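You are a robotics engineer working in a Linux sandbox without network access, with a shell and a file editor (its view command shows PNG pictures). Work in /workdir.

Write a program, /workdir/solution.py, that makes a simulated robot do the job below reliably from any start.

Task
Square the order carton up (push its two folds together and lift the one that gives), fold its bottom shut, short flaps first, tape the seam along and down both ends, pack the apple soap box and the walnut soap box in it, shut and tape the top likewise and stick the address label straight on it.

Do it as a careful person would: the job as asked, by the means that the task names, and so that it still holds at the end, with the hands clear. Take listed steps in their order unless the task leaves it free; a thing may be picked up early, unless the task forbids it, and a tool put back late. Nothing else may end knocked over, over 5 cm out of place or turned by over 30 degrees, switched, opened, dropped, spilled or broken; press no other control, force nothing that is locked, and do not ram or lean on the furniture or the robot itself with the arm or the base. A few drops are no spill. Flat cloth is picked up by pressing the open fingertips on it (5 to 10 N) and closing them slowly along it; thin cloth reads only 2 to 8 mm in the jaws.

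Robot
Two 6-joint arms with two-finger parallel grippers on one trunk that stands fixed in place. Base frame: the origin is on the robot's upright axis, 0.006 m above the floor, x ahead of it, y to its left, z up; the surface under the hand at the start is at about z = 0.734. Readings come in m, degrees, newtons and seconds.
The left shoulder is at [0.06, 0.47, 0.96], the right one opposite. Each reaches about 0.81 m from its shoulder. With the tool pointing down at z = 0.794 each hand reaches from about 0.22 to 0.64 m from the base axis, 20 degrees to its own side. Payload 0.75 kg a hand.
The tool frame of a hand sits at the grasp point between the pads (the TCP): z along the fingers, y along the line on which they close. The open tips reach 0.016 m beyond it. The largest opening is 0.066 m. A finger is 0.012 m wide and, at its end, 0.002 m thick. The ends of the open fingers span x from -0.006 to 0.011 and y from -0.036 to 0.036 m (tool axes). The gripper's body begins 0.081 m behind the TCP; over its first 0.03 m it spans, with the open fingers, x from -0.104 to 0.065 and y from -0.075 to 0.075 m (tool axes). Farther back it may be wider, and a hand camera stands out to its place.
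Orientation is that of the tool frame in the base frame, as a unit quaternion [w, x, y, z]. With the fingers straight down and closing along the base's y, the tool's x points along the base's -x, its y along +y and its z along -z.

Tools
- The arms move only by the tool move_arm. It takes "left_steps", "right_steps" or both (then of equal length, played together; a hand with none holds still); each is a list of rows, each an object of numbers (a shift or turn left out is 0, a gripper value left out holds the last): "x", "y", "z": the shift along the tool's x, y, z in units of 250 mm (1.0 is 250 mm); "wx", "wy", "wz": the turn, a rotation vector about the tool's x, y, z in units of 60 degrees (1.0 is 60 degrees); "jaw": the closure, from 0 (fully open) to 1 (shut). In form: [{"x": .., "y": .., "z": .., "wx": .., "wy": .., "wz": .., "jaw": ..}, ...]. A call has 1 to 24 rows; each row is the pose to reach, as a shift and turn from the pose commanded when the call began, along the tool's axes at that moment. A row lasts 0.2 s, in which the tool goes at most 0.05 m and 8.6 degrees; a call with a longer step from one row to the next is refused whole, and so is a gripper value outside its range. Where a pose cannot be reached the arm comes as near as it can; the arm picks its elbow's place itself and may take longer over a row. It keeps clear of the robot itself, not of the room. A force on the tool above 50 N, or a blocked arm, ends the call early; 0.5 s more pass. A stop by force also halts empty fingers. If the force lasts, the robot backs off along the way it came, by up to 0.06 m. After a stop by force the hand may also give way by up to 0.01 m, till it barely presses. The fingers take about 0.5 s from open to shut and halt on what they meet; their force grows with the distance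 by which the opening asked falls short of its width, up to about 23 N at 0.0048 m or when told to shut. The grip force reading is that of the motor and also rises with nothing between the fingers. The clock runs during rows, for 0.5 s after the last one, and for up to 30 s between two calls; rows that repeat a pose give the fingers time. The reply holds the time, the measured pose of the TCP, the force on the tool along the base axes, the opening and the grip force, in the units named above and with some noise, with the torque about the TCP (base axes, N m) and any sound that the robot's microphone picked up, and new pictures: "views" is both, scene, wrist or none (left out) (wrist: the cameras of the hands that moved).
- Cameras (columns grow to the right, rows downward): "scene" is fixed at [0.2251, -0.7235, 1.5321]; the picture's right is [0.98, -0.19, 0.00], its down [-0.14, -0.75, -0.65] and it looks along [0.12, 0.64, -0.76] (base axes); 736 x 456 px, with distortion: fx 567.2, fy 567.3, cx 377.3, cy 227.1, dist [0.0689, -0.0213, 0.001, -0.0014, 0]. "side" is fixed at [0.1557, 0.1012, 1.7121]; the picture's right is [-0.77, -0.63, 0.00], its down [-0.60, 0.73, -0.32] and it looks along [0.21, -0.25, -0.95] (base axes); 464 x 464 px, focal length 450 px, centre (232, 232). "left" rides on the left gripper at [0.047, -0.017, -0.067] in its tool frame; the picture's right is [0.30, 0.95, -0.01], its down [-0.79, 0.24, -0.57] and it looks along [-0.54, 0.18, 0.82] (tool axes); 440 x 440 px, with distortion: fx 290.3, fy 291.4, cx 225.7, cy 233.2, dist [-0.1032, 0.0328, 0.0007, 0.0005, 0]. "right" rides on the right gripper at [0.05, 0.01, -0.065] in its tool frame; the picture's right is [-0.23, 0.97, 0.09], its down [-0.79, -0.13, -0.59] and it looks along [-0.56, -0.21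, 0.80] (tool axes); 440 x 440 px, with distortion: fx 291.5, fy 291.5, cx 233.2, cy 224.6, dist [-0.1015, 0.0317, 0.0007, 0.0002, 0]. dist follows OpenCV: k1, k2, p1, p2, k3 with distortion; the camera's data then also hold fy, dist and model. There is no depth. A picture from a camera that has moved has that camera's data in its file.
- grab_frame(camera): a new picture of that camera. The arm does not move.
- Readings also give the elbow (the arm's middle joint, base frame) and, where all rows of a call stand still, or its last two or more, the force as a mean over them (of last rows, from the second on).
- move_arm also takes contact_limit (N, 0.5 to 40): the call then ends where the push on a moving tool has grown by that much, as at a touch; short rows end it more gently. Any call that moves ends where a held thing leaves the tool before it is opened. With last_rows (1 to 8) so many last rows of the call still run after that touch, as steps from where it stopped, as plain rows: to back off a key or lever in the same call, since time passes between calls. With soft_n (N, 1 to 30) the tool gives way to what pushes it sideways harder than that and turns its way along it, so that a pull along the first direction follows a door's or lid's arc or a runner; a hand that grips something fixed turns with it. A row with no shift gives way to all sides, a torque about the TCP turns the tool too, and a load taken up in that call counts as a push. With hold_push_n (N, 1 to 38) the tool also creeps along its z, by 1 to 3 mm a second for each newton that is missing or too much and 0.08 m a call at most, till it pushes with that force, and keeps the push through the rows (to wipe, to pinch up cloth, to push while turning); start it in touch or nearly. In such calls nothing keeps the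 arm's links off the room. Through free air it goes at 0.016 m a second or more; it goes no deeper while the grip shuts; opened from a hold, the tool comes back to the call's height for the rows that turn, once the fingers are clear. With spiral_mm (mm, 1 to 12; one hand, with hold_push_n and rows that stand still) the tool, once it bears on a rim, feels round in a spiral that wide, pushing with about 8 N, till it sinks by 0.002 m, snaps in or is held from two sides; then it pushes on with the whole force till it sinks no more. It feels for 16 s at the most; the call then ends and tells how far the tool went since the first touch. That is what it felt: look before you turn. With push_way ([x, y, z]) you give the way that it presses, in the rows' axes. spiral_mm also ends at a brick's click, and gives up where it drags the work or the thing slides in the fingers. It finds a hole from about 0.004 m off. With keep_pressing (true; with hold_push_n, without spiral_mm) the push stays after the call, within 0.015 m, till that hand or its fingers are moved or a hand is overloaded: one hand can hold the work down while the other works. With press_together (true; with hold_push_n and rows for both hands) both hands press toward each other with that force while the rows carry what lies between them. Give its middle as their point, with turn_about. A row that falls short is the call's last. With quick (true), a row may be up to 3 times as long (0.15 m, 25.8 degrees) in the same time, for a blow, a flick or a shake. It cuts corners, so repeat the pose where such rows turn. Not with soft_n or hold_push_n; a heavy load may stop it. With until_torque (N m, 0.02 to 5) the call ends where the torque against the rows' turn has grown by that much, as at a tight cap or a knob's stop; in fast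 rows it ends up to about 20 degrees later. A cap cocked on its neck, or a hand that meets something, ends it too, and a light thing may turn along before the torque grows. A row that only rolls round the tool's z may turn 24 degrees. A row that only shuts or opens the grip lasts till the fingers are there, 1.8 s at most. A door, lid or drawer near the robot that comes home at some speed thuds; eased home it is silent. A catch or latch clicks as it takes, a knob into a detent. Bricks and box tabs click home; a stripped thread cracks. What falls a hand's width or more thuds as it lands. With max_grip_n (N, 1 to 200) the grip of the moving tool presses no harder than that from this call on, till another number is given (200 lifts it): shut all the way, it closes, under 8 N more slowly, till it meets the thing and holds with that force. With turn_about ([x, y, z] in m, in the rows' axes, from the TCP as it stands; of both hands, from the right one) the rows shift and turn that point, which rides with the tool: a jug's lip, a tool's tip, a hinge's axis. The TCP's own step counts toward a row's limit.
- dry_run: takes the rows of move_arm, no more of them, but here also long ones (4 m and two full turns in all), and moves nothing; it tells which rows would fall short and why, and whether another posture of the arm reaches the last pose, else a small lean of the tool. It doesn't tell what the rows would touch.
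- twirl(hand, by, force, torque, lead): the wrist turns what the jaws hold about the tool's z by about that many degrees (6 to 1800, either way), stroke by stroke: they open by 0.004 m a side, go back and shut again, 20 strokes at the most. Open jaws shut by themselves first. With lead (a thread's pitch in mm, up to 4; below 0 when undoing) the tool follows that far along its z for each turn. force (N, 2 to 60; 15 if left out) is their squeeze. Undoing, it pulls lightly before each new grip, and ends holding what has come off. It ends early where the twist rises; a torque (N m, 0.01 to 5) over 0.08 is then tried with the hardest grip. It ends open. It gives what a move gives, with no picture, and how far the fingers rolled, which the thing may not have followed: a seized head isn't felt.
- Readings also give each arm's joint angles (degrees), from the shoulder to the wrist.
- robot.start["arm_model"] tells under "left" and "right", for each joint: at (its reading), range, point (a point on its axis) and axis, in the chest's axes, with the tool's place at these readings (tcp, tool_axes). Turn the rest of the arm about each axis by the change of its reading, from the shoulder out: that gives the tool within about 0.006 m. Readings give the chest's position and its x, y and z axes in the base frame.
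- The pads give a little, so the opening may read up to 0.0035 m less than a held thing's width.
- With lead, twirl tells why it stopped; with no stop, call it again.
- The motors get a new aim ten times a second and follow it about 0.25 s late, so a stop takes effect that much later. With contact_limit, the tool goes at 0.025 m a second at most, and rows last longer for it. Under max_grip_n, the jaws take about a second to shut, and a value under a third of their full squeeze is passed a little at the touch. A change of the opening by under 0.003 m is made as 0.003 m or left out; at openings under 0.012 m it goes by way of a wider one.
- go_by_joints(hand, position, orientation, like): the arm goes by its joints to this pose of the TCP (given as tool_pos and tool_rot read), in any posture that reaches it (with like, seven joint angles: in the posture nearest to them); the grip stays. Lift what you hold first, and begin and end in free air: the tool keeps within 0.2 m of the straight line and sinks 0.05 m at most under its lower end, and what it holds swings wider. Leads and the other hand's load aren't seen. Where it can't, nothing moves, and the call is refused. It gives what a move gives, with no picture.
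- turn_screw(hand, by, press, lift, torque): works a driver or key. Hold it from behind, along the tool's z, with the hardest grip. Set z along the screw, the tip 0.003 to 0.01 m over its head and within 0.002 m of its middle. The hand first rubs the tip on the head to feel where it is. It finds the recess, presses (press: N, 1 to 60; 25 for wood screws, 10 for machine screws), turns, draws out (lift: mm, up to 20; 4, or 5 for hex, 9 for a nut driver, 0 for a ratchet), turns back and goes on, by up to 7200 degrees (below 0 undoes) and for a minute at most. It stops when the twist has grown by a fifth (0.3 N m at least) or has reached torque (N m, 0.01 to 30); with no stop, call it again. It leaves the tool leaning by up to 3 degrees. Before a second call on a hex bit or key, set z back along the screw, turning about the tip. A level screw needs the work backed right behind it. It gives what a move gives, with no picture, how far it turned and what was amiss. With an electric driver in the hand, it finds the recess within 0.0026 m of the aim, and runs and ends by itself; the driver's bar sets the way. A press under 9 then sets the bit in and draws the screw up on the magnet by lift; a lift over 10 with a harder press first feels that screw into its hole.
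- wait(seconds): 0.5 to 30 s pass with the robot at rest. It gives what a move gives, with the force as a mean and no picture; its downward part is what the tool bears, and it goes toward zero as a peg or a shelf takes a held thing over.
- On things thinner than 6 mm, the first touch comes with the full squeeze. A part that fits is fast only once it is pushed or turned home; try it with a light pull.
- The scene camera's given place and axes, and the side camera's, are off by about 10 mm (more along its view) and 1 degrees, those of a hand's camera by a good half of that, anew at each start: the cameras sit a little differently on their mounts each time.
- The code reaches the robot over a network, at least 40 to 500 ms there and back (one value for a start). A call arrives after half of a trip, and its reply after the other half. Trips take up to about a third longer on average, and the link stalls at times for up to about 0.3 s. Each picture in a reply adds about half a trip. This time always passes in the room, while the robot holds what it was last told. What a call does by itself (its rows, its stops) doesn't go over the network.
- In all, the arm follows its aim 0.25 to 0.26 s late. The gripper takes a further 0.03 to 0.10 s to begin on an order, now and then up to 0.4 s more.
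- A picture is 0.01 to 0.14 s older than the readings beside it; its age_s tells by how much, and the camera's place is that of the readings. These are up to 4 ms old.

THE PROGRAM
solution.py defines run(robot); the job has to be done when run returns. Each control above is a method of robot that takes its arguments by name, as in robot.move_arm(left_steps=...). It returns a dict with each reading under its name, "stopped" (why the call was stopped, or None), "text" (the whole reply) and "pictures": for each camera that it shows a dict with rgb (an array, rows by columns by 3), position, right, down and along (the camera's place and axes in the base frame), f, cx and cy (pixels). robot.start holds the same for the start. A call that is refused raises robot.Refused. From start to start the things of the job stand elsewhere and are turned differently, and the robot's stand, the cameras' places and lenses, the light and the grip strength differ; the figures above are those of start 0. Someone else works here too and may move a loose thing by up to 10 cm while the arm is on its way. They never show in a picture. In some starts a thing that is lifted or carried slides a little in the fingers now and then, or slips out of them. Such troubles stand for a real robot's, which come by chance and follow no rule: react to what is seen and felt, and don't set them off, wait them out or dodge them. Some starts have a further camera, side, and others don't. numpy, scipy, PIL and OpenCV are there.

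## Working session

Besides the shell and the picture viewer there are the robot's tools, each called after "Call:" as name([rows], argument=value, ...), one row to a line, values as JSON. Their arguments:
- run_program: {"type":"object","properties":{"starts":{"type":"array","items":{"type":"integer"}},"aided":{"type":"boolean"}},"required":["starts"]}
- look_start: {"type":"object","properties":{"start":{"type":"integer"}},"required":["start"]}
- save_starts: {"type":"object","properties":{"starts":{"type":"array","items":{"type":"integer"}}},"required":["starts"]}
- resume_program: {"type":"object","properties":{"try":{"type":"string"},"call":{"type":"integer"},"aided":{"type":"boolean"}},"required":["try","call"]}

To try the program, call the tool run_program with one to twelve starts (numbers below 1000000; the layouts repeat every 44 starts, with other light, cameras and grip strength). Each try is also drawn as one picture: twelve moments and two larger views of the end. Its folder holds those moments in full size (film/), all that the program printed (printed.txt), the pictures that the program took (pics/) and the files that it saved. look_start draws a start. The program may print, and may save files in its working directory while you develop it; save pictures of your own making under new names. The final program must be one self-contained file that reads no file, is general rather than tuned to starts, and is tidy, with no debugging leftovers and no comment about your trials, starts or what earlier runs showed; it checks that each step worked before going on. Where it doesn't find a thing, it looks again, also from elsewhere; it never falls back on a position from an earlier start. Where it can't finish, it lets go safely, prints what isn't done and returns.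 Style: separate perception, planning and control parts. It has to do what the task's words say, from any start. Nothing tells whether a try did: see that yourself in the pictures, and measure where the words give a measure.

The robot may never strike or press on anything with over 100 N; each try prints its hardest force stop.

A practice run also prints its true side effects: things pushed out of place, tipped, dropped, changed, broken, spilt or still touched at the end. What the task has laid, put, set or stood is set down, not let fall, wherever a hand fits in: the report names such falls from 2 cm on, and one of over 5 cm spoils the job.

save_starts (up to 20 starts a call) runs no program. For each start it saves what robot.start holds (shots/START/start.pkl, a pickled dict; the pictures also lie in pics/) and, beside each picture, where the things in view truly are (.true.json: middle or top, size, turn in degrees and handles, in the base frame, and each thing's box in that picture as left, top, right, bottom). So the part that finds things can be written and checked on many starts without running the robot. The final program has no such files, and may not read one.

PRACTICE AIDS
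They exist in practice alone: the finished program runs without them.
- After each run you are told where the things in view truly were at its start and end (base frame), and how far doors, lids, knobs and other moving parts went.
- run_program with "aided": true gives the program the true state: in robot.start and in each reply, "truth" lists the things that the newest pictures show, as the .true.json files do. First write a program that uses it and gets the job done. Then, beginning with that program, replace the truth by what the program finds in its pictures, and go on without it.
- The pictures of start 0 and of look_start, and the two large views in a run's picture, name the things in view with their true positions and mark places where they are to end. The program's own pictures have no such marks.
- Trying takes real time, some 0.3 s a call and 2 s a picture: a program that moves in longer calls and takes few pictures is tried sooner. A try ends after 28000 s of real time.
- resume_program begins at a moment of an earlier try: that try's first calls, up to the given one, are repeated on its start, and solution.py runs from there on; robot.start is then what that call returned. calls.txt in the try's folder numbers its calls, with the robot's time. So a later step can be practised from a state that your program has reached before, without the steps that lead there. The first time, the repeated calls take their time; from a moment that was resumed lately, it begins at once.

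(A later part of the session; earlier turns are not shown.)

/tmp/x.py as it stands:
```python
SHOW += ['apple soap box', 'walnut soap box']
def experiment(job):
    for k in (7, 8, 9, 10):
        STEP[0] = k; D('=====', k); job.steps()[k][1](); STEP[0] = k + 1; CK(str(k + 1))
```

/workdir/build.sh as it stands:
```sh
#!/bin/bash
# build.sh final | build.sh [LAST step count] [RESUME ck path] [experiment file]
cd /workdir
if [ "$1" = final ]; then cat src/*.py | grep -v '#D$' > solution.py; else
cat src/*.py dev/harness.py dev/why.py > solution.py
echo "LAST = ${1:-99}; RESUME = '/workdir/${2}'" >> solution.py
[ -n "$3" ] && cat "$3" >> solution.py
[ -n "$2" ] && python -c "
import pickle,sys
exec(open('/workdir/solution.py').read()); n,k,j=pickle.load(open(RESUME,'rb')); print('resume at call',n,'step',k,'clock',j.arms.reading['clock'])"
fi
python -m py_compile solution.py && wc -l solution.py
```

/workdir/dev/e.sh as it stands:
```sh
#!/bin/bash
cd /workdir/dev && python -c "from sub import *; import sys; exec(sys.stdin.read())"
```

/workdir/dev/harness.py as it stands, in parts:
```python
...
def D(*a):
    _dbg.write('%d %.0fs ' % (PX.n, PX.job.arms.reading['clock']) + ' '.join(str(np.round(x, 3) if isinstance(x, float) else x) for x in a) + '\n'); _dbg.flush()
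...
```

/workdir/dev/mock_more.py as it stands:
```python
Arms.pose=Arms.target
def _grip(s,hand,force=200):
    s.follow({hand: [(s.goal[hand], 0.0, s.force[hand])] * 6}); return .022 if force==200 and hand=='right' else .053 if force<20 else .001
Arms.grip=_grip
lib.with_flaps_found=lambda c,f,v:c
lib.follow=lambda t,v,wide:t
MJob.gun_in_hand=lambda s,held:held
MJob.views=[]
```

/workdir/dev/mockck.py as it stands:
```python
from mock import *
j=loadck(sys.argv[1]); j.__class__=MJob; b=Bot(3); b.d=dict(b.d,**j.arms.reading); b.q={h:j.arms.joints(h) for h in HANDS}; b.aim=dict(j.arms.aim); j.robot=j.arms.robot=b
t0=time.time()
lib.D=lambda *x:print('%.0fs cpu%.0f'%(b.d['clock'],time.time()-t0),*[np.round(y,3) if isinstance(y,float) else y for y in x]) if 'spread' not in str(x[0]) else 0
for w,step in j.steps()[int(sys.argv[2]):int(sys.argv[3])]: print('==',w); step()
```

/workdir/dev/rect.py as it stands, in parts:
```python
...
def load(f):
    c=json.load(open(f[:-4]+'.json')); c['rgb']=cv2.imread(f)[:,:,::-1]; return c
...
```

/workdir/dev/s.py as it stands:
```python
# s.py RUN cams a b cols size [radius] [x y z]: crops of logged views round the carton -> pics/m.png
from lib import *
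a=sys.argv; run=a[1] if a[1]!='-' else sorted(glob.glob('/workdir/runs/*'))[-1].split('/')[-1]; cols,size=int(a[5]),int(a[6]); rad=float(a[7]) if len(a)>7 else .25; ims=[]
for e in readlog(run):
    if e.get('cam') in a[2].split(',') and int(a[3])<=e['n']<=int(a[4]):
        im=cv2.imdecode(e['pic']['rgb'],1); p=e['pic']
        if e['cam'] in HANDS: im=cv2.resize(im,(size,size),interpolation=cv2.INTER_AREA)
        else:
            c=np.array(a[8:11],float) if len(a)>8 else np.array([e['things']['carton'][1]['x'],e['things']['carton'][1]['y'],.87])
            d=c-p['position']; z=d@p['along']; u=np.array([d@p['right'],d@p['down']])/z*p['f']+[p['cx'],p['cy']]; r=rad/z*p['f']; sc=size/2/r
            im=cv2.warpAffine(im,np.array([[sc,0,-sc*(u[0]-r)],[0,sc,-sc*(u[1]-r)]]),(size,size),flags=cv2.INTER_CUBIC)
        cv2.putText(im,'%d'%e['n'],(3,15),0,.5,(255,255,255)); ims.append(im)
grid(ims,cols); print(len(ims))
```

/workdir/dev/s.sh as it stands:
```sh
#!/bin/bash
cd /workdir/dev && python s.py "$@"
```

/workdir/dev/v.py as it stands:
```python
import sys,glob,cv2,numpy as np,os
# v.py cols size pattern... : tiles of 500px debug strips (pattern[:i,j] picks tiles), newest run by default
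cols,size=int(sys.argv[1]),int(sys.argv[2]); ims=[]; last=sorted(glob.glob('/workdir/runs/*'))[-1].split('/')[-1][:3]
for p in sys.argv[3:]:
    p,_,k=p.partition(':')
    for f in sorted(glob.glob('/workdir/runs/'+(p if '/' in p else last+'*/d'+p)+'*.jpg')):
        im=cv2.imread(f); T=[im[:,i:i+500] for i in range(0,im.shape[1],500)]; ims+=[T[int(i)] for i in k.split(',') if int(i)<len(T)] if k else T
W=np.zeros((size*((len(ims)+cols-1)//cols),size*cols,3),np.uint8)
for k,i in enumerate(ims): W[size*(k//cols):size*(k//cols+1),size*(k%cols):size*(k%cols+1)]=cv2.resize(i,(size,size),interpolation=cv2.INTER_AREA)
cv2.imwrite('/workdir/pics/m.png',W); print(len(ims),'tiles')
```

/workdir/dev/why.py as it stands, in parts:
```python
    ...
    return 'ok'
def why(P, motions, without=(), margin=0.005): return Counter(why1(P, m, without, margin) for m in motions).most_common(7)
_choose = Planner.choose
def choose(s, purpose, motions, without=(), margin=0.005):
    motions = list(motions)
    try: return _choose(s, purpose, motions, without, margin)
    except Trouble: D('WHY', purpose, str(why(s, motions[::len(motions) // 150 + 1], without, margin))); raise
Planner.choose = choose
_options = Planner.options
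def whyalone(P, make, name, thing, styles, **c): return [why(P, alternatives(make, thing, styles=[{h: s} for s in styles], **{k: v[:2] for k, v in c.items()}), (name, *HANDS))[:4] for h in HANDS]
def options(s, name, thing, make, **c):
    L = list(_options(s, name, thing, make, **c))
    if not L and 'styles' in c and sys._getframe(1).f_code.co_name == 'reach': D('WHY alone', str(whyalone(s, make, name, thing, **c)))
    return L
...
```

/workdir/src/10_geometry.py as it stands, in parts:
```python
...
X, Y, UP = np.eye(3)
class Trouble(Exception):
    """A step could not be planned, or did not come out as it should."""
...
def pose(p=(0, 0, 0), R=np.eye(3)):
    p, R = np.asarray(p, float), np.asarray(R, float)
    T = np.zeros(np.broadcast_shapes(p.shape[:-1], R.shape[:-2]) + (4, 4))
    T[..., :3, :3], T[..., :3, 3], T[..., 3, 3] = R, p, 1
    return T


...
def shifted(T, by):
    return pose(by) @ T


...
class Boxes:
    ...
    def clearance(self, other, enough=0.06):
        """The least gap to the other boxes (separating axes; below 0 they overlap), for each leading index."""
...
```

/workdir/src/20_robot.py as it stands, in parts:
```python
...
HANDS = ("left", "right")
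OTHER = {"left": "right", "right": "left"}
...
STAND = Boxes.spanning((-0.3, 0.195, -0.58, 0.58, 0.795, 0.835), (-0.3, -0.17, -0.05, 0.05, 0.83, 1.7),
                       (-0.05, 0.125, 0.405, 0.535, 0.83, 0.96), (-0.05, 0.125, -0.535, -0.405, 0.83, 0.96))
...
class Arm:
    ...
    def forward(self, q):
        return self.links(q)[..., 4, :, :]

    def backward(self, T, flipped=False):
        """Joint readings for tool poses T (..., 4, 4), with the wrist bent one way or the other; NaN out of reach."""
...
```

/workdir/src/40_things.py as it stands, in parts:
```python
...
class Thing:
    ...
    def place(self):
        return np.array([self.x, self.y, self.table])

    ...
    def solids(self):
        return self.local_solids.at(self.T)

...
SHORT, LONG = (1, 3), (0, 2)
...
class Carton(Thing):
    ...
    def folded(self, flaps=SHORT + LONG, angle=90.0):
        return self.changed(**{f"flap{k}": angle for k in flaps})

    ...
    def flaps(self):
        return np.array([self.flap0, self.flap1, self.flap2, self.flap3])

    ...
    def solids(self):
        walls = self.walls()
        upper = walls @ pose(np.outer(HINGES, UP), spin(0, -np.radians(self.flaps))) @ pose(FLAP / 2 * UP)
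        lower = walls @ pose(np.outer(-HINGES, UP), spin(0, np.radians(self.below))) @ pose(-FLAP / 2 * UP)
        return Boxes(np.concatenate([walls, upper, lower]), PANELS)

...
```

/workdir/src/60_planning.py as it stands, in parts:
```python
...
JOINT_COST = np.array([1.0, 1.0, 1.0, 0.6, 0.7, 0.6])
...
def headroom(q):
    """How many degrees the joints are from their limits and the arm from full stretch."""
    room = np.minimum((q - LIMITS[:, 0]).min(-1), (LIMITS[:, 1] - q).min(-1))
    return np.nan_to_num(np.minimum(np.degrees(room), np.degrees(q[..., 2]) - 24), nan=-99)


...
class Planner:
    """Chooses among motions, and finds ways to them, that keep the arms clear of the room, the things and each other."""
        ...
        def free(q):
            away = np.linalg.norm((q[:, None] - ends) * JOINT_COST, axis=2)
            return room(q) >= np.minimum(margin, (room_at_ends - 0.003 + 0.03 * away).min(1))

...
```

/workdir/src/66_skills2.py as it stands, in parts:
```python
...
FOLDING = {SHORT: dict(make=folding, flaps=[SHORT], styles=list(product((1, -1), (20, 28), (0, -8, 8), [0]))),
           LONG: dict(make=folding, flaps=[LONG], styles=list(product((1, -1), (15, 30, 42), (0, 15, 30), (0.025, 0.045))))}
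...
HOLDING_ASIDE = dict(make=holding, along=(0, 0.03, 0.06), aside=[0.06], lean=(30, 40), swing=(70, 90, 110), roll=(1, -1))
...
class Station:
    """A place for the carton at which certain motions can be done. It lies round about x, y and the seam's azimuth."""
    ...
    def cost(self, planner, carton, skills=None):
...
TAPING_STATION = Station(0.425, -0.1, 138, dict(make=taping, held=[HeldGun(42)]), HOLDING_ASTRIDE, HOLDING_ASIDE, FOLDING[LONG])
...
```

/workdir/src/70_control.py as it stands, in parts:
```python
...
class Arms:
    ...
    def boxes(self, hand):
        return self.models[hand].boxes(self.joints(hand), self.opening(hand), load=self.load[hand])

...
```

```bash
cd /workdir; dev/e.sh <<'EOF'
sub(66,"Station(0.425, -0.1, 138","Station(0.42, -0.095, 138")
EOF
cd dev; python mockck.py 060/flipped 7 11 2>&1 | cut -c1-150 | tail -40; cd ..; ./build.sh 0 runs/060_start3/ck_flipped.pkl /tmp/x.py
```

```text
636s cpu2 take the apple soap box {'hand': 'left', 'end': 180} 0.223
647s cpu2 reach into the carton {'hand': 'left', 'slot': -1, 'side': 1, 'tilt': 6, 'entry': 15} 1.764
== pack the walnut soap box
666s cpu3 take the walnut soap box {'hand': 'left', 'end': 0} 0.17
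677s cpu3 reach into the carton {'hand': 'left', 'slot': 1, 'side': 1, 'tilt': 6, 'entry': 0} 1.306
== fold the top's short flaps
696s cpu3 fold the flaps {'styles': {'left': (-1, 20, 0, 0), 'right': (1, 20, 0, 0)}} 2.309
721s cpu3 flaps [ 0.2076 90.      0.6644 90.    ]
== shut and tape the top
721s cpu5   station [ 0.42  -0.095] 138.0 0.033 inf
721s cpu5   station [ 0.42  -0.095] 146.0 0.728 inf
721s cpu6   station [ 0.42  -0.095] 130.0 0.793 inf
721s cpu7   station [ 0.395 -0.07 ] 138.0 0.939 7.67
721s cpu8   station [ 0.445 -0.12 ] 146.0 0.952 inf
721s cpu9   station [ 0.42 -0.12] 130.0 0.989 7.265
721s cpu10   station [ 0.42 -0.12] 138.0 1.001 inf
721s cpu11   station [ 0.445 -0.12 ] 138.0 1.004 inf
721s cpu12   station [ 0.395 -0.095] 138.0 1.013 8.201
721s cpu13 move the carton {'styles': {'left': (150, 12, 35), 'right': (180, 12, 35)}} 3.331
743s cpu15 fold the flaps {'styles': {'left': (-1, 15, 30, 0.025), 'right': (-1, 15, 15, 0.025)}} 2.189
Traceback (most recent call last):
  File "/workdir/dev/mockck.py", line 5, in <module>
    for w,step in j.steps()[int(sys.argv[2]):int(sys.argv[3])]: print('==',w); step()
                                                                               ~~~~^^
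  File "/workdir/src/85_steps.py", line 201, in shut
    self.fold(LONG)
    ~~~~~~~~~^^^^^^
  File "/workdir/src/85_steps.py", line 135, in fold
    motion = self.reach("fold the flaps", "carton", **FOLDING[flaps])
  File "/workdir/src/80_job.py", line 90, in reach
    self.approach(motion)
    ~~~~~~~~~~~~~^^^^^^^^
  File "/workdir/src/80_job.py", line 47, in approach
    self.go(*move)
    ~~~~~~~^^^^^^^
  File "/workdir/src/80_job.py", line 39, in go
    path = self.planner.route(hand, q, max(gap, self.arms.gap[hand]))
  File "/workdir/src/60_planning.py", line 208, in route
    raise Trouble(f"no free way for the {hand} arm")
lib.Trouble: no free way for the left arm
resume at call 480 step 3 clock 610.8
2228 solution.py
```

```bash
cd /workdir; dev/e.sh <<'EOF'
cut(60,"        for count, scatter in ((150, 1)","            cost, checked","""        model = self.arms.models[hand]
        for count, scatter in ((150, 1), (400, 1.8), (700, 1.8)):
            along = np.clip(self.random.uniform(-0.5, 1.5, (count, 1)) + self.random.normal(0, 0.2, (count, 6)), 0, 1)
            aside = self.random.normal([0, -0.4, -0.1, 0, 0, 0], scatter * np.array([0.4, 0.2, 0.25, 0.3, 0.4, 0.2]), (count, 6))
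            lifts = self.random.normal(UP, 0.5, (count // 8, 3)) * self.random.uniform(0.02, 0.3, (count // 8, 1))
            lifted = [model.backward(shifted(model.forward(q)[None].repeat(len(lifts), 0), lifts), q[4] < -model.offsets[4]) for q in ends]
            nodes = np.vstack([start + (goal - start) * along + self.random.uniform(0, scatter, (count, 1)) * aside, *lifted])
            nodes = nodes[headroom(nodes) > 4]
            nodes = np.vstack([ends, nodes[free(nodes)]])
""")
sub(66,'''D("  station", goals[k].place[:2], goals[k].yaw, costs[k], cost)  #D''','''D("  station", goals[k].place[:2], goals[k].yaw, costs[k], cost if cost < np.inf else WHYST(self, planner, carton, goals[k], way))  #D''')
EOF
cat >> dev/why.py <<'EOF'
def WHYST(st, P, carton, goal, way):
    if not os.environ.get('WHY'): return '-'
    for c, sk in [(goal, s) for s in st.skills] + [(carton, dict(way, goal=[goal]))]:
        if st.cost(P, c, [sk]) == np.inf:
            sk = dict(sk); make = sk.pop('make'); L = list(_options(P, 'carton', c, make, **sk))
            return make.__name__ + str(why(P, L, ('carton', *HANDS))[:3] if L else [w[:3] for w in whyalone(P, make, 'carton', c, **sk) if 'ok' not in dict(w)])
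EOF
sed -i "s/(name, \*HANDS))\[:4\] for h in HANDS\]/(name, *HANDS)) for h in HANDS]/; s/most_common(7)/most_common(30)/" dev/why.py
sed -i "s/without, margin))); raise/without, margin)[:5])); raise/; s/str(whyalone(s, make, name, thing, \*\*c))/str([w[:4] for w in whyalone(s, make, name, thing, **c)])/" dev/why.py
cd dev; WHY=1 python mockck.py 060/flipped 7 11 2>&1 | cut -c1-200 | tail -40; cd ..; ./build.sh 0 runs/060_start3/ck_flipped.pkl /tmp/x.py
```

```text
== fold the top's short flaps
697s cpu4 fold the flaps {'styles': {'left': (-1, 20, 0, 0), 'right': (1, 20, 0, 0)}} 2.309
722s cpu4 flaps [ 0.2076 90.      0.6644 90.    ]
== shut and tape the top
722s cpu7   station [ 0.42  -0.095] 138.0 0.033 handling[[('r reach p2', 78), ('r finger-work p2', 12), ('r reach p4', 6)]]
722s cpu10   station [ 0.42  -0.095] 146.0 0.728 handling[[('r reach p2', 90), ('r reach p4', 6), ('r reach p0', 6)]]
722s cpu13   station [ 0.42  -0.095] 130.0 0.793 handling[[('r reach p2', 48), ('r j1 p4', 24), ('r reach p4', 12)]]
722s cpu14   station [ 0.395 -0.07 ] 138.0 0.939 7.67
722s cpu16   station [ 0.445 -0.12 ] 146.0 0.952 handling[[('r reach p2', 96), ('r reach p0', 6), ('r finger-work p2', 3)]]
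722s cpu17   station [ 0.42 -0.12] 130.0 0.989 7.265
722s cpu20   station [ 0.42 -0.12] 138.0 1.001 handling[[('r reach p2', 78), ('r finger-work p2', 13), ('r j1 p4', 6)]]
722s cpu23   station [ 0.445 -0.12 ] 138.0 1.004 handling[[('r reach p2', 78), ('r reach p4', 12), ('r j1 p4', 6)]]
722s cpu24   station [ 0.395 -0.095] 138.0 1.013 8.201
722s cpu24 move the carton {'styles': {'left': (150, 12, 35), 'right': (180, 12, 35)}} 3.331
Traceback (most recent call last):
  File "/workdir/dev/mockck.py", line 5, in <module>
    for w,step in j.steps()[int(sys.argv[2]):int(sys.argv[3])]: print('==',w); step()
                                                                               ~~~~^^
  File "/workdir/src/85_steps.py", line 201, in shut
    self.fold(LONG)
    ~~~~~~~~~^^^^^^
  File "/workdir/src/85_steps.py", line 134, in fold
    self.bring(station)
    ~~~~~~~~~~^^^^^^^^^
  File "/workdir/src/85_steps.py", line 116, in bring
    self.move_carton(station, carton, PUSHING)
    ~~~~~~~~~~~~~~~~^^^^^^^^^^^^^^^^^^^^^^^^^^
  File "/workdir/src/85_steps.py", line 101, in move_carton
    motion = self.reach("move the carton", "carton", goal=[goal], **way)
  File "/workdir/src/80_job.py", line 90, in reach
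    self.approach(motion)
    ~~~~~~~~~~~~~^^^^^^^^
  File "/workdir/src/80_job.py", line 47, in approach
    self.go(*move)
    ~~~~~~~^^^^^^^
  File "/workdir/src/80_job.py", line 39, in go
    path = self.planner.route(hand, q, max(gap, self.arms.gap[hand]))
  File "/workdir/src/60_planning.py", line 212, in route
    raise Trouble(f"no free way for the {hand} arm")
lib.Trouble: no free way for the left arm
resume at call 480 step 3 clock 610.8
2238 solution.py
```

```bash
cd /workdir; cat >> dev/why.py <<'EOF'
_route = Planner.route
def route(s, hand, goal, gap, **k):
    try: return _route(s, hand, goal, gap, **k)
    except Trouble:
        for q in (s.arms.goal[hand], goal):
            b = s.arms.models[hand].boxes(q, gap, load=s.arms.load[hand]); obs = {n: t.solids() for n, t in s.things.items()}; obs.update(stand=STAND, other=s.arms.boxes(OTHER[hand]))
            D('WHY route', np.degrees(q).round(), str({n: round(float(b.clearance(o)), 3) for n, o in obs.items() if b.clearance(o) < .04}))
        if os.environ.get('WHY'): pickle.dump((s, hand, goal, gap), open('/tmp/route.pkl', 'wb'))
        raise
Planner.route = route
EOF
cd dev; WHY=1 python mockck.py 060/flipped 7 11 2>&1 | cut -c1-200 | grep "WHY"
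```

```text
722s cpu26 WHY route [55. 24. 87.  3. 49. 69.] {'other': 0.031}
722s cpu26 WHY route [ 36.  39. 138. -43. -78.  30.] {'carton': 0.032, 'stand': 0.032}
```

```bash
cd /workdir; dev/e.sh <<'EOF'
cut(60,"    def route(","    def viewpoints",'''    def route(self, hand, goal, gap):
        """A path in joint space: straight if that is free, else over a random road map, with less margin if need be."""
        model, obstacles = self.arms.models[hand], self.obstacles([hand])
        ends = np.array([self.arms.goal[hand], goal])

        def room(q):
            return model.boxes(q, gap, load=self.arms.load[hand]).clearance(obstacles)

        def free(q):
            away = np.linalg.norm((q[:, None] - ends) * JOINT_COST, axis=2)
            return room(q) >= np.minimum(margin, (room_at_ends - 0.003 + margin * away).min(1))

        room_at_ends = room(ends)
        for count, margin in ((0, 0.035), (200, 0.035), (500, 0.025), (800, 0.015)):
            along = np.clip(self.random.uniform(-0.5, 1.5, (count, 1)) + self.random.normal(0, 0.2, (count, 6)), 0, 1)
            aside = self.random.normal([0, -0.6, -0.1, 0, 0, 0], [0.5, 0.3, 0.35, 0.4, 0.5, 0.3], (count, 6)) * (0.8 + count / 700)
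            lifts = pose(self.random.normal(UP, 0.5, (count // 6, 3)) * self.random.uniform(0.02, 0.3, (count // 6, 1)))
            nodes = np.vstack([ends[0] + (goal - ends[0]) * along + self.random.uniform(0, 1, (count, 1)) * aside,
                               *(model.backward(lifts @ model.forward(q), q[4] < -model.offsets[4]) for q in ends)])
            nodes = np.vstack([ends, nodes[headroom(nodes) > 4]])
            path = path_over(nodes[free(nodes)], free)
            if path is not None:
                return path
        raise Trouble(f"no free way for the {hand} arm")

''')
sub(60,"class Planner:",'''def path_over(nodes, free):
    """A free path from the first posture to the second by way of the others, whose links are checked only when needed."""
    def line(i, j):
        return np.linspace(nodes[i], nodes[j], int(np.degrees(np.linalg.norm(nodes[j] - nodes[i])) / 3) + 2)

    @lru_cache(None)
    def linked(i, j):
        return free(line(i, j)).all()

    cost = (((nodes[:, None] - nodes) * JOINT_COST) ** 2).sum(2) + 0.01
    for _ in range(150):
        onward, way = shortest_path(cost, "D", indices=1, return_predecessors=True)[1], [0]
        if onward[0] < 0:
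            break
        while way[-1] != 1 and linked(way[-1], onward[way[-1]]):
            way.append(onward[way[-1]])
        if way[-1] == 1:
            path, i = [nodes[:1]], 0
            while i != 1:
                j = next(j for j in way[::-1] if linked(i, j))
                path, i = path + [line(i, j)[1:]], j
            return np.vstack(path)
        cost[way[-1], onward[way[-1]]] = cost[onward[way[-1]], way[-1]] = np.inf
    return None


class Planner:''')
sub(10,"import partial","import lru_cache, partial")
sub(66,"product((12, 35, 58), repeat=2)","product((12, 33, 52), repeat=2)")
EOF
cd dev; WHY=1 python mockck.py 060/flipped 7 11 2>&1 | cut -c1-160 | tail -32; cd ..; ./build.sh 0 runs/060_start3/ck_flipped.pkl /tmp/x.py
```

```text
766s cpu40   station [ 0.47 -0.12] 138.0 1.6 folding[[('l reach p0', 24), ('l finger-work p1', 7), ('l finger-work p0', 3)], [('r finger-work p1', 27), ('r fing
766s cpu41   station [ 0.47 -0.12] 146.0 1.634 folding[[('l reach p0', 22), ('l finger-work p1', 7), ('l finger-work p0', 3)], [('r finger-work p1', 27), ('r fi
766s cpu42   station [ 0.445 -0.095] 154.0 1.678 folding[[('l finger-work p1', 15), ('l reach p0', 8), ('l finger-work p0', 7)], [('r finger-work p1', 27), ('r 
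766s cpu43   station [ 0.395 -0.095] 154.0 1.678 folding[[('l finger-work p1', 23), ('l finger-work p0', 7), ('l reach p0', 2)], [('r finger-work p1', 27), ('r 
766s cpu44   station [ 0.47  -0.145] 146.0 1.718 folding[[('l reach p0', 24), ('l finger-work p1', 5), ('l finger-work p0', 3)], [('r finger-work p1', 27), ('r 
766s cpu44   station [ 0.42 -0.07] 122.0 1.743 taping[('r reach p2', 1)]
766s cpu44   station [ 0.42 -0.12] 122.0 1.743 taping[('r reach p2', 1)]
766s cpu45   station [ 0.37  -0.045] 138.0 1.769 folding[[('l finger-work p1', 27), ('l finger-work p0', 7), ('l cam-work p1', 2)], [('r finger-work p1', 27), (
766s cpu45   station [ 0.47  -0.145] 130.0 1.792 holding[('l reach p0', 36)]
766s cpu46   station [ 0.445 -0.07 ] 138.0 1.812 folding[[('l finger-work p1', 15), ('l reach p0', 12), ('l finger-work p0', 7)], [('r finger-work p1', 27), ('r
766s cpu47   station [ 0.395 -0.12 ] 138.0 1.812 folding[[('l reach p0', 12), ('l finger-work p1', 10), ('l finger-work p0', 7)], [('r finger-work p1', 27), ('r
766s cpu49   station [ 0.395 -0.045] 138.0 1.82 folding[[('l finger-work p1', 25), ('l finger-work p0', 7), ('l reach p2', 2)], [('r finger-work p1', 27), ('r f
766s cpu50   station [ 0.445 -0.145] 138.0 1.82 folding[[('l reach p0', 24), ('l finger-work p1', 5), ('l finger-work p0', 3)], [('r finger-work p1', 27), ('r f
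766s cpu50   station [ 0.445 -0.095] 122.0 1.823 taping[('r reach p2', 1)]
766s cpu50   station [ 0.395 -0.095] 122.0 1.823 taping[('r reach p2', 1)]
766s cpu50   station [ 0.395 -0.045] 130.0 1.826 taping[('r reach p2', 1)]
766s cpu50   station [ 0.445 -0.145] 130.0 1.826 holding[('l reach p0', 36)]
Traceback (most recent call last):
  File "/workdir/dev/mockck.py", line 5, in <module>
    for w,step in j.steps()[int(sys.argv[2]):int(sys.argv[3])]: print('==',w); step()
                                                                               ~~~~^^
  File "/workdir/src/85_steps.py", line 202, in shut
    self.bring(TAPING_STATION)
    ~~~~~~~~~~^^^^^^^^^^^^^^^^
  File "/workdir/src/85_steps.py", line 116, in bring
    self.move_carton(station, carton, PUSHING)
    ~~~~~~~~~~~~~~~~^^^^^^^^^^^^^^^^^^^^^^^^^^
  File "/workdir/src/85_steps.py", line 100, in move_carton
    goal = station.find(self.planner, self.things["carton"], after, way)
  File "/workdir/src/66_skills2.py", line 229, in find
    raise Trouble("no place to work on the carton")
lib.Trouble: no place to work on the carton
resume at call 480 step 3 clock 610.8
2255 solution.py
```

```bash
cd /workdir; dev/e.sh <<'EOF'
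sub(66,"work=carton.folded(flaps, angle).solids())","work=carton.folded(flaps, max(angle, min(*carton.flaps[list(flaps)], 85))).solids())")
sub(66,"HOLDING_ASTRIDE, HOLDING_ASIDE, FOLDING[LONG])\n","HOLDING_ASTRIDE, HOLDING_ASIDE)\nSHUTTING_STATION = Station(*TAPING_STATION.usual, *TAPING_STATION.skills, FOLDING[LONG])\n")
sub(85,"else (TAPING_STATION, 54, 42)","else (SHUTTING_STATION, 54, 42)")
EOF
cd dev; WHY=1 python mockck.py 060/flipped 7 11 2>&1 | cut -c1-160 | tail -14; cd ..; ./build.sh 0 runs/060_start3/ck_flipped.pkl /tmp/x.py
```

```text
722s cpu11   station [ 0.395 -0.07 ] 138.0 0.939 7.484
722s cpu14   station [ 0.445 -0.12 ] 146.0 0.952 handling[[('r reach p2', 96), ('r reach p0', 6), ('r finger-work p2', 3)]]
722s cpu15   station [ 0.42 -0.12] 130.0 0.989 7.267
722s cpu15 move the carton {'styles': {'left': (150, 33, 33), 'right': (180, 12, 52)}} 3.011
745s cpu16 fold the flaps {'styles': {'left': (-1, 15, 30, 0.025), 'right': (-1, 15, 15, 0.025)}} 2.131
766s cpu17 flaps [54 90 54 90]
Traceback (most recent call last):
  File "/workdir/dev/mockck.py", line 5, in <module>
    for w,step in j.steps()[int(sys.argv[2]):int(sys.argv[3])]: print('==',w); step()
                                                                               ~~~~^^
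  File "/workdir/src/85_steps.py", line 204, in shut
    CK("long%d" % STEP[0])  #D
                  ^^^^
NameError: name 'STEP' is not defined
resume at call 480 step 3 clock 610.8
2256 solution.py
```

```bash
cd /workdir; echo "lib.STEP=[0]" >> dev/mock_more.py; cd dev; python mockck.py 060/flipped 7 11 2>&1 | cut -c1-160 | tail -8; cd ..; ./build.sh 0 runs/060_start3/ck_flipped.pkl /tmp/x.py
```

```text
722s cpu7   station [ 0.395 -0.07 ] 138.0 0.939 7.484
722s cpu8   station [ 0.445 -0.12 ] 146.0 0.952 -
722s cpu9   station [ 0.42 -0.12] 130.0 0.989 7.267
722s cpu10 move the carton {'styles': {'left': (150, 33, 33), 'right': (180, 12, 52)}} 3.011
745s cpu11 fold the flaps {'styles': {'left': (-1, 15, 30, 0.025), 'right': (-1, 15, 15, 0.025)}} 2.131
766s cpu11 flaps [54 90 54 90]
771s cpu11 take the tape gun {} 0.456
800s cpu11 hold the flaps down {'along': 0.065, 'aside': 0, 'lean': 25, 'swing': 0, 'roll': 1} 0.5
resume at call 480 step 3 clock 610.8
2256 solution.py
```

Call:
resume_program(try="060_start3", call=480, aided=true)

```text
start 3: the program ran to its end; ended at 875 s after 189 calls; force stops 0; side effects: order box back top is still touched; order box front top is still touched; order gun is still touched; picture: runs/061_start3/film.png
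truly, at the start (base frame, m): order carton middle [0.403, -0.085, 0.739], turned -82.0 degrees; apple soap box middle [0.366, 0.352, 0.752], turned -157.0 degrees; order carton inside top [0.359, -0.091, 0.816], turned -82.0 degrees; walnut soap box middle [0.364, 0.217, 0.752], turned 119.0 degrees; address label middle [0.533, 0.14, 0.813], turned -75.0 degrees; order carton left bottom flap middle [0.314, -0.062, 0.746], turned to 0.0 degrees (shut 90.0, open 0.0); order carton left wall middle [0.398, -0.05, 0.746], turned to 2.0 degrees (shut 90.0, open 0.0); order carton front bottom flap middle [0.316, -0.098, 0.739], turned to 0.0 degrees (shut 90.0, open 0.0); order carton left top flap middle [0.482, -0.038, 0.746], turned to 0.0 degrees (shut 90.0, open 0.0); order carton front top flap middle [0.491, -0.072, 0.739], turned to 0.0 degrees (shut 90.0, open 0.0); order carton back bottom flap middle [0.337, -0.246, 0.748], turned to 0.0 degrees (shut 90.0, open 0.0); order carton back wall middle [0.425, -0.233, 0.748], turned to 178.0 degrees (shut 90.0, open 0.0); label feeder middle [0.558, 0.146, 0.775], turned -75.0 degrees; order carton right bottom flap middle [0.346, -0.28, 0.742], turned to -0.0 degrees (shut 90.0, open 0.0); order carton right wall middle [0.43, -0.268, 0.742], turned to 2.0 degrees (shut 90.0, open 0.0); order carton back top flap middle [0.513, -0.22, 0.748], turned to 0.0 degrees (shut 90.0, open 0.0)
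truly, at the end (base frame, m): order carton middle [0.474, -0.038, 0.79], turned -49.0 degrees; address label middle [0.533, 0.14, 0.813], turned -75.0 degrees; order carton left top flap middle [0.371, -0.033, 0.835], turned to 92.8 degrees (shut 90.0, open 0.0); red tape gun middle [0.548, -0.247, 0.93], turned 36.0 degrees; order carton left wall middle [0.345, -0.006, 0.79], turned to 87.5 degrees (shut 90.0, open 0.0); order carton front top flap middle [0.445, -0.063, 0.84], turned to 90.4 degrees (shut 90.0, open 0.0); order carton back top flap middle [0.391, -0.118, 0.84], turned to 90.4 degrees (shut 90.0, open 0.0); order carton back wall middle [0.362, -0.143, 0.79], turned to 92.5 degrees (shut 90.0, open 0.0); order carton right top flap middle [0.465, -0.147, 0.835], turned to 92.5 degrees (shut 90.0, open 0.0); order carton right wall middle [0.491, -0.175, 0.79], turned to 87.5 degrees (shut 90.0, open 0.0); label feeder middle [0.558, 0.146, 0.775], turned -75.0 degrees; carton leaflet middle [0.831, -0.133, 0.87], turned -80.0 degrees
truly, parts that move: order carton left bottom flap turns from 90 (shut) to 0 (open) degrees: 0 at the start, 0 to 92 on the way, 89.8 at the end; order carton left wall turns from 90 (shut) to 0 (open) degrees: 2 at the start, 2 to 87.5 on the way, 87.5 at the end; order carton front bottom flap turns from 90 (shut) to 0 (open) degrees: 0 at the start, 0 to 90.3 on the way, 90.1 at the end; order carton left top flap turns from 90 (shut) to 0 (open) degrees: 0 at the start, 0 to 156.2 on the way, 92.8 at the end; order carton front top flap turns from 90 (shut) to 0 (open) degrees: 0 at the start, 0 to 90.4 on the way, 90.4 at the end; order carton back bottom flap turns from 90 (shut) to 0 (open) degrees: 0 at the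 start, 0 to 90.4 on the way, 90.1 at the end; order carton back wall turns from 90 (shut) to 0 (open) degrees: 178 at the start, 92.5 to 178 on the way, 92.5 at the end; order carton right bottom flap turns from 90 (shut) to 0 (open) degrees: -0 at the start, -0 to 92.9 on the way, 89.8 at the end
FAILED in step 10 Trouble('no way to tape the seam')
clock 874 calls 669 cpu 26
```

```bash
cd /workdir; cat > dev/g.sh <<'EOF'
#!/bin/bash
# g.sh RUN|- [regex] [width] : compact dbg.txt
r=$1; [ "$r" = - ] && d=$(ls -d /workdir/runs/* | tail -1) || d=$(ls -d /workdir/runs/${r}* | tail -1)
grep -E "${2:-.}" $d/dbg.txt | grep -v '>>  *$' | sed -E "s/'table': [0-9.]+,? ?//; s/'(cost|below|taped)': [-0-9.]+,? ?//g; s/'(x|y|yaw|flap[0-3])': //g; s/np.(float|int)64//g; s/['{},]//g; s/ +/ /g" | cut -c1-${3:-170}
EOF
chmod +x dev/g.sh; dev/g.sh - | grep -v "station\|File\|\^" | head -70; dev/s.sh - scene,left 490 560 6 250
```

```text
480 611s ===== 7
480 611s move the carton styles: left: (150 12 12) right: (180 12 12) 1.49
486 622s see carton 0.387 -0.061 109.4 corner: 92.8 0.8 1.5 0.4 0.9 agr [(0.69 286) (0.68 283) (0.53 56) (0.35 49)] res 0.52 err [-0. -0. 1.] -0.6
491 630s spread -0.001
492 630s spread -0.001
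493 632s spread -0.002
494 633s spread -0.001
499 636s see carton 0.37 -0.019 108.2 corner: 92.7 1.2 0.7 0.3 2.2 agr [(0.66 272) (0.64 248) (0.57 50) (0.38 51)] res 0.50 err [ 1. -2. 1.] 0.2
501 643s take the apple soap box hand: left end: 180 0.223
505 647s see apple 0.366 0.35 23.3 agr [(0.75 80) (1.0 2) (0.65 35)] res 0.68 err [-0. -2. 1.] 0.3
516 658s reach into the carton hand: left slot: -1 side: 1 tilt: 6 entry: 15 1.787
519 664s see carton 0.369 -0.019 108.4 corner: 93.0 1.6 0.7 0.4 0.8 agr [(0.68 233) (0.66 141)] res 0.59 err [-1. -1. 1.] 0.4
525 674s l [ 0.414 -0.037 0.798] err [-2. -3. 4.] 0deg F [-0.1 -2.1 0.9] gap 0.054
528 674s >> Kbf=90 fbf=90 lbf=92 lw=87 rbf=93 (order ca [0.441 0.01 0.79] -72.0 90) (apple so [0.399 -0.043 0.777] -160.0 19) (walnut s [0.54 0.317 0.752] 119.0 0)
533 680s see apple 0.397 -0.045 -159.7 agr [(0.14 96) (0.51 39) (0.0 0)] res 0.25 err [-3. -4. 1.] 2.3
533 680s CK 8
533 680s ===== 8
533 680s take the walnut soap box hand: left end: 0 0.169
537 685s see walnut 0.54 0.317 -60.2 agr [(0.72 80) (0.0 0) (0.55 35)] res 0.54 err [-0. 0. 1.] 0.8
550 697s reach into the carton hand: left slot: 1 side: 1 tilt: 6 entry: 0 1.297
554 704s see carton 0.368 -0.017 108.3 corner: 92.8 1.2 2.4 0.5 0.5 agr [(0.71 256) (0.77 124)] res 0.58 err [-1. 0. 1.] 0.3
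560 715s l [0.396 0.024 0.795] err [-1. 1. 1.] 1deg F [-0.5 0.6 0.7] gap 0.054
563 715s >> Kbf=90 fbf=90 lbf=90 lw=87 rbf=90 (order ca [0.441 0.01 0.79] -72.0 90) (apple so [0.4 -0.041 0.76] -162.0 7) (walnut s [0.377 0.02 0.776] 18.0 19)
568 720s see walnut 0.377 0.019 -163.2 agr [(0.43 96) (0.57 56) (0.0 0)] res 0.40 err [-4. -1. 2.] -2.2
568 720s CK 9
568 720s ===== 9
568 720s fold the flaps styles: left: (-1 20 0 0) right: (1 20 0 0) 2.31
574 727s see carton 0.369 -0.016 108.4 corner: 92.6 1.1 2.7 -0.0 1.2 agr [(0.7 95) (0.63 189) (0.37 116) (0.48 135)] res 0.54 err [-0. 1. 1.] 0.4
585 750s l [0.34 0.063 0.819] err [-3. -1. -2.] 1deg F [7.9 -16.4 -3.7] gap 0.014
585 750s r [ 0.387 -0.094 0.818] err [-8. 3. -3.] 1deg F [0.0 11.6 3.8] gap 0.015
587 750s >> Kbf=90 fbf=90 lbf=90 ltf=156 lw=87 rbf=90 rtf=156 (order ca [0.437 0.011 0.79] -71.0 90) (apple so [0.396 -0.04 0.76] -162.0 7) (walnut s [0.377 0.021 0.76] 1
592 753s see carton 0.368 -0.016 106.6 corner: 94.4 0.8 92.0 1.0 92.7 agr [(0.69 148) (0.64 97) (0.31 104) (0.38 109)] res 0.69 err [2. 2. 1.] -2.4
592 753s flaps [ 0.765 95. 0.965 95. ]
592 753s >> Kbf=90 fbf=90 lbf=90 ltf=93 lw=87 rbf=90 rtf=94 (order ca [0.438 0.01 0.79] -71.0 90) (apple so [0.398 -0.041 0.76] -162.0 7) (walnut s [0.378 0.02 0.759] 19.
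592 753s CK 10
592 753s ===== 10
592 753s move the carton styles: left: (150 12 33) right: (180 12 52) 3.202
599 774s see carton 0.365 -0.02 107.9 corner: 93.6 0.1 94.5 -0.3 91.6 agr [(0.65 304) (0.56 269) (0.49 88) (0.46 60)] res 0.56 err [-2. -2. 1.] -1.1
599 774s move the carton styles: left: (150 12 33) right: (180 12 52) 2.55
605 778s see carton 0.365 -0.02 108.0 corner: 93.5 0.2 94.5 0.3 91.3 agr [(0.69 299) (0.59 263) (0.56 88) (0.32 75)] res 0.55 err [-1. -2. 1.] -1.0
608 784s spread -0.0
609 785s spread -0.0
610 790s spread -0.003
611 791s spread -0.004
616 793s see carton 0.419 -0.092 130.2 corner: 93.2 1.0 94.9 1.0 92.1 agr [(0.61 199) (0.65 281) (0.36 95) (0.51 92)] res 0.65 err [-2. 2. 1.] 1.2
616 793s fold the flaps styles: left: (-1 15 30 0.025) right: (-1 15 15 0.025) 2.072
622 801s see carton 0.419 -0.089 129.3 corner: 93.0 1.6 95.9 0.1 92.2 agr [(0.67 173) (0.63 139) (0.35 120) (0.44 145)] res 0.69 err [-1. 3. 1.] 0.3
632 820s l [ 0.407 -0.049 0.866] err [3. 3. 6.] 1deg F [-3.1 8.7 20.0] gap 0.034
632 820s r [ 0.429 -0.123 0.866] err [-1. -0. 4.] 0deg F [-9.9 -8.5 17.4] gap 0.034
634 820s >> Kbf=90 Ktf=90 ftf=90 lbf=90 ltf=93 lw=88 rbf=90 rtf=93 (order ca [0.475 -0.038 0.79] -49.0 90) (apple so [0.458 -0.1 0.759] -139.0 7) (walnut s [0.417 -0.051 
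639 823s see carton 0.419 -0.089 129.8 corner: 93.7 53.5 94.5 53.4 89.8 agr [(0.69 199) (0.76 69) (0.36 150) (0.45 159)] res 0.70 err [-0. 3. 1.] -1.2
639 823s flaps [55. 94.535 52.5 89.823]
639 823s >> Kbf=90 Ktf=52 fbf=90 ftf=52 lbf=90 ltf=93 lw=88 rbf=90 rtf=93 (order ca [0.475 -0.039 0.79] -49.0 90) (apple so [0.458 -0.101 0.759] -139.0 7) (walnut s [0.41
641 830s CK long10
641 830s take the tape gun 0.456
646 839s see gun 0.523 -0.513 4.5 agr [(0.83 4) (0.74 129) (0.6 135)] res 0.77 err [1. 1. 1.] 0.5
654 850s held -0.04 0.031 39.717 ((0.5381659553164527) (42)) 0.4304
656 861s hold the flaps down along: 0.065 aside: 0 lean: 25 swing: 0 roll: 1 0.494
660 866s see carton 0.421 -0.094 131.0 corner: 92.9 54.5 95.0 53.4 93.2 agr [(0.7 99) (0.68 177) (0.52 135)] res 0.79 err [ 2. -2. 1.] -0.0
668 874s see carton 0.416 -0.089 130.8 corner: 93.0 89.7 89.9 89.6 89.6 agr [(0.63 64) (0.77 169) (0.35 56)] res 0.83 err [-3. 2. 1.] -0.2
669 874s held -0.038 0.027 47.857 ((0.5237425827398533) (41)) 0.8076
669 874s WHY tape the seam [(r reach p2 1)]
669 874s Traceback (most recent call last):
 if experiment in globals(): experiment(job)
 STEP[0] = k; D(===== k); job.steps()[k][1](); STEP[0] = k + 1; CK(str(k + 1))
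 self.tape(self.take_gun())
 stroke = self.planner.choose("tape the seam" [taping(carton self.gun_in_hand(held))] ["carton" "left"] margin=0)
 try: return _choose(s purpose motions without margin)
 raise Trouble("no way to " + purpose)
sol.Trouble: no way to tape the seam
16
```

View /workdir/pics/m.png

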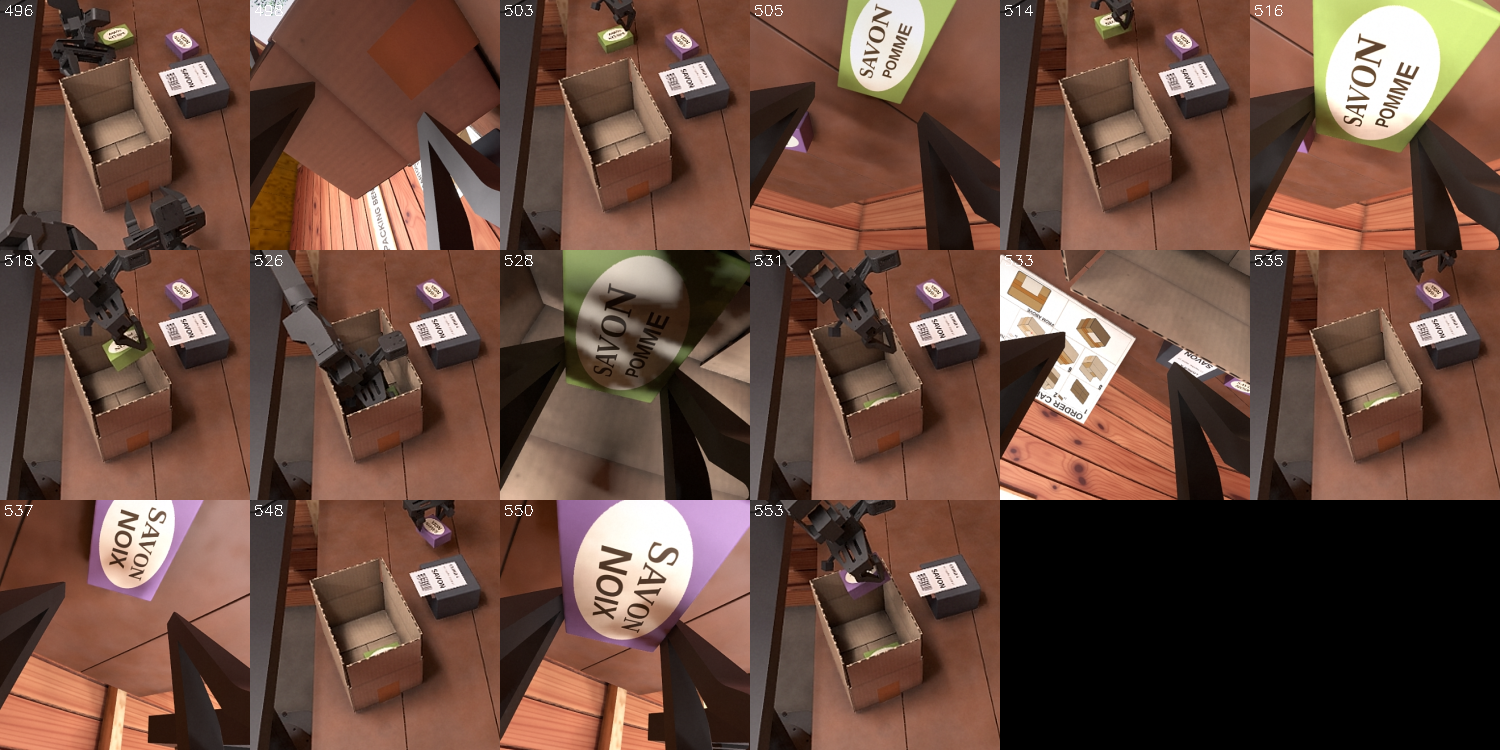

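```bash
cd /workdir; python dev/v.py 2 500 held; grep -n "def circle" -A10 src/30_vision.py;  grep -n "def box" -A16 src/30_vision.py; grep -n "def line" -A8 src/30_vision.py
```

```text
24:    def circle(cls, centre, radius, count, start=0, stop=360):
25-        turns = spin(2, np.radians(start + (stop - start) * (np.arange(count) + 0.5) / count))
26-        return cls(centre + radius * turns[..., 0], turns[..., 1], (UP, UP))
27-
28-    @classmethod
29-    def polygon(cls, corners, spacing, face=UP):
30-        corners = np.asarray(corners, float)
31-        return cls.joined([cls.line(a, b, int(np.linalg.norm(b - a) / spacing + 0.53), (face, face))
32-                           for a, b in zip(corners, np.roll(corners, -1, 0))])
33-
34-    @classmethod
35:    def box(cls, half, spacing):
36-        lines, E = [], np.eye(3)
37-        for i, j, k in ((0, 1, 2), (1, 2, 0), (2, 0, 1)):
38-            for s, t in ((1, 1), (1, -1), (-1, 1), (-1, -1)):
39-                middle = (s * E[j] + t * E[k]) * half
40-                lines.append(cls.line(middle - E[i] * half, middle + E[i] * half, int(2 * half[i] / spacing), (s * E[j], t * E[k])))
41-        return cls.joined(lines)
42-
43-    @classmethod
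44-    def joined(cls, parts):
45-        return cls(*(np.concatenate([getattr(p, name) for p in parts]) for name in ("points", "along", "faces")))
46-
47-    def at(self, T):
48-        return Outline(apply(T, self.points), self.along @ T[:3, :3].T, self.faces @ T[:3, :3].T)
49-
50-    def __getitem__(self, which):
51-        return Outline(self.points[which], self.along[which], self.faces[which])
19:    def line(cls, a, b, count, faces=(UP, UP)):
20-        a, b = np.asarray(a, float), np.asarray(b, float)
21-        return cls(a + np.outer((np.arange(count) + 0.5) / count, b - a), unit(b - a), faces)
22-
23-    @classmethod
24-    def circle(cls, centre, radius, count, start=0, stop=360):
25-        turns = spin(2, np.radians(start + (stop - start) * (np.arange(count) + 0.5) / count))
26-        return cls(centre + radius * turns[..., 0], turns[..., 1], (UP, UP))
27-Traceback (most recent call last):
  File "/workdir/dev/v.py", line 10, in <module>
    cv2.imwrite('/workdir/pics/m.png',W); print(len(ims),'tiles')
    ~~~~~~~~~~~^^^^^^^^^^^^^^^^^^^^^^^^^
cv2.error: OpenCV(4.12.0) /io/opencv/modules/imgcodecs/src/loadsave.cpp:1146: error: (-215:Assertion failed) !_img.empty() in function 'imwrite'
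```

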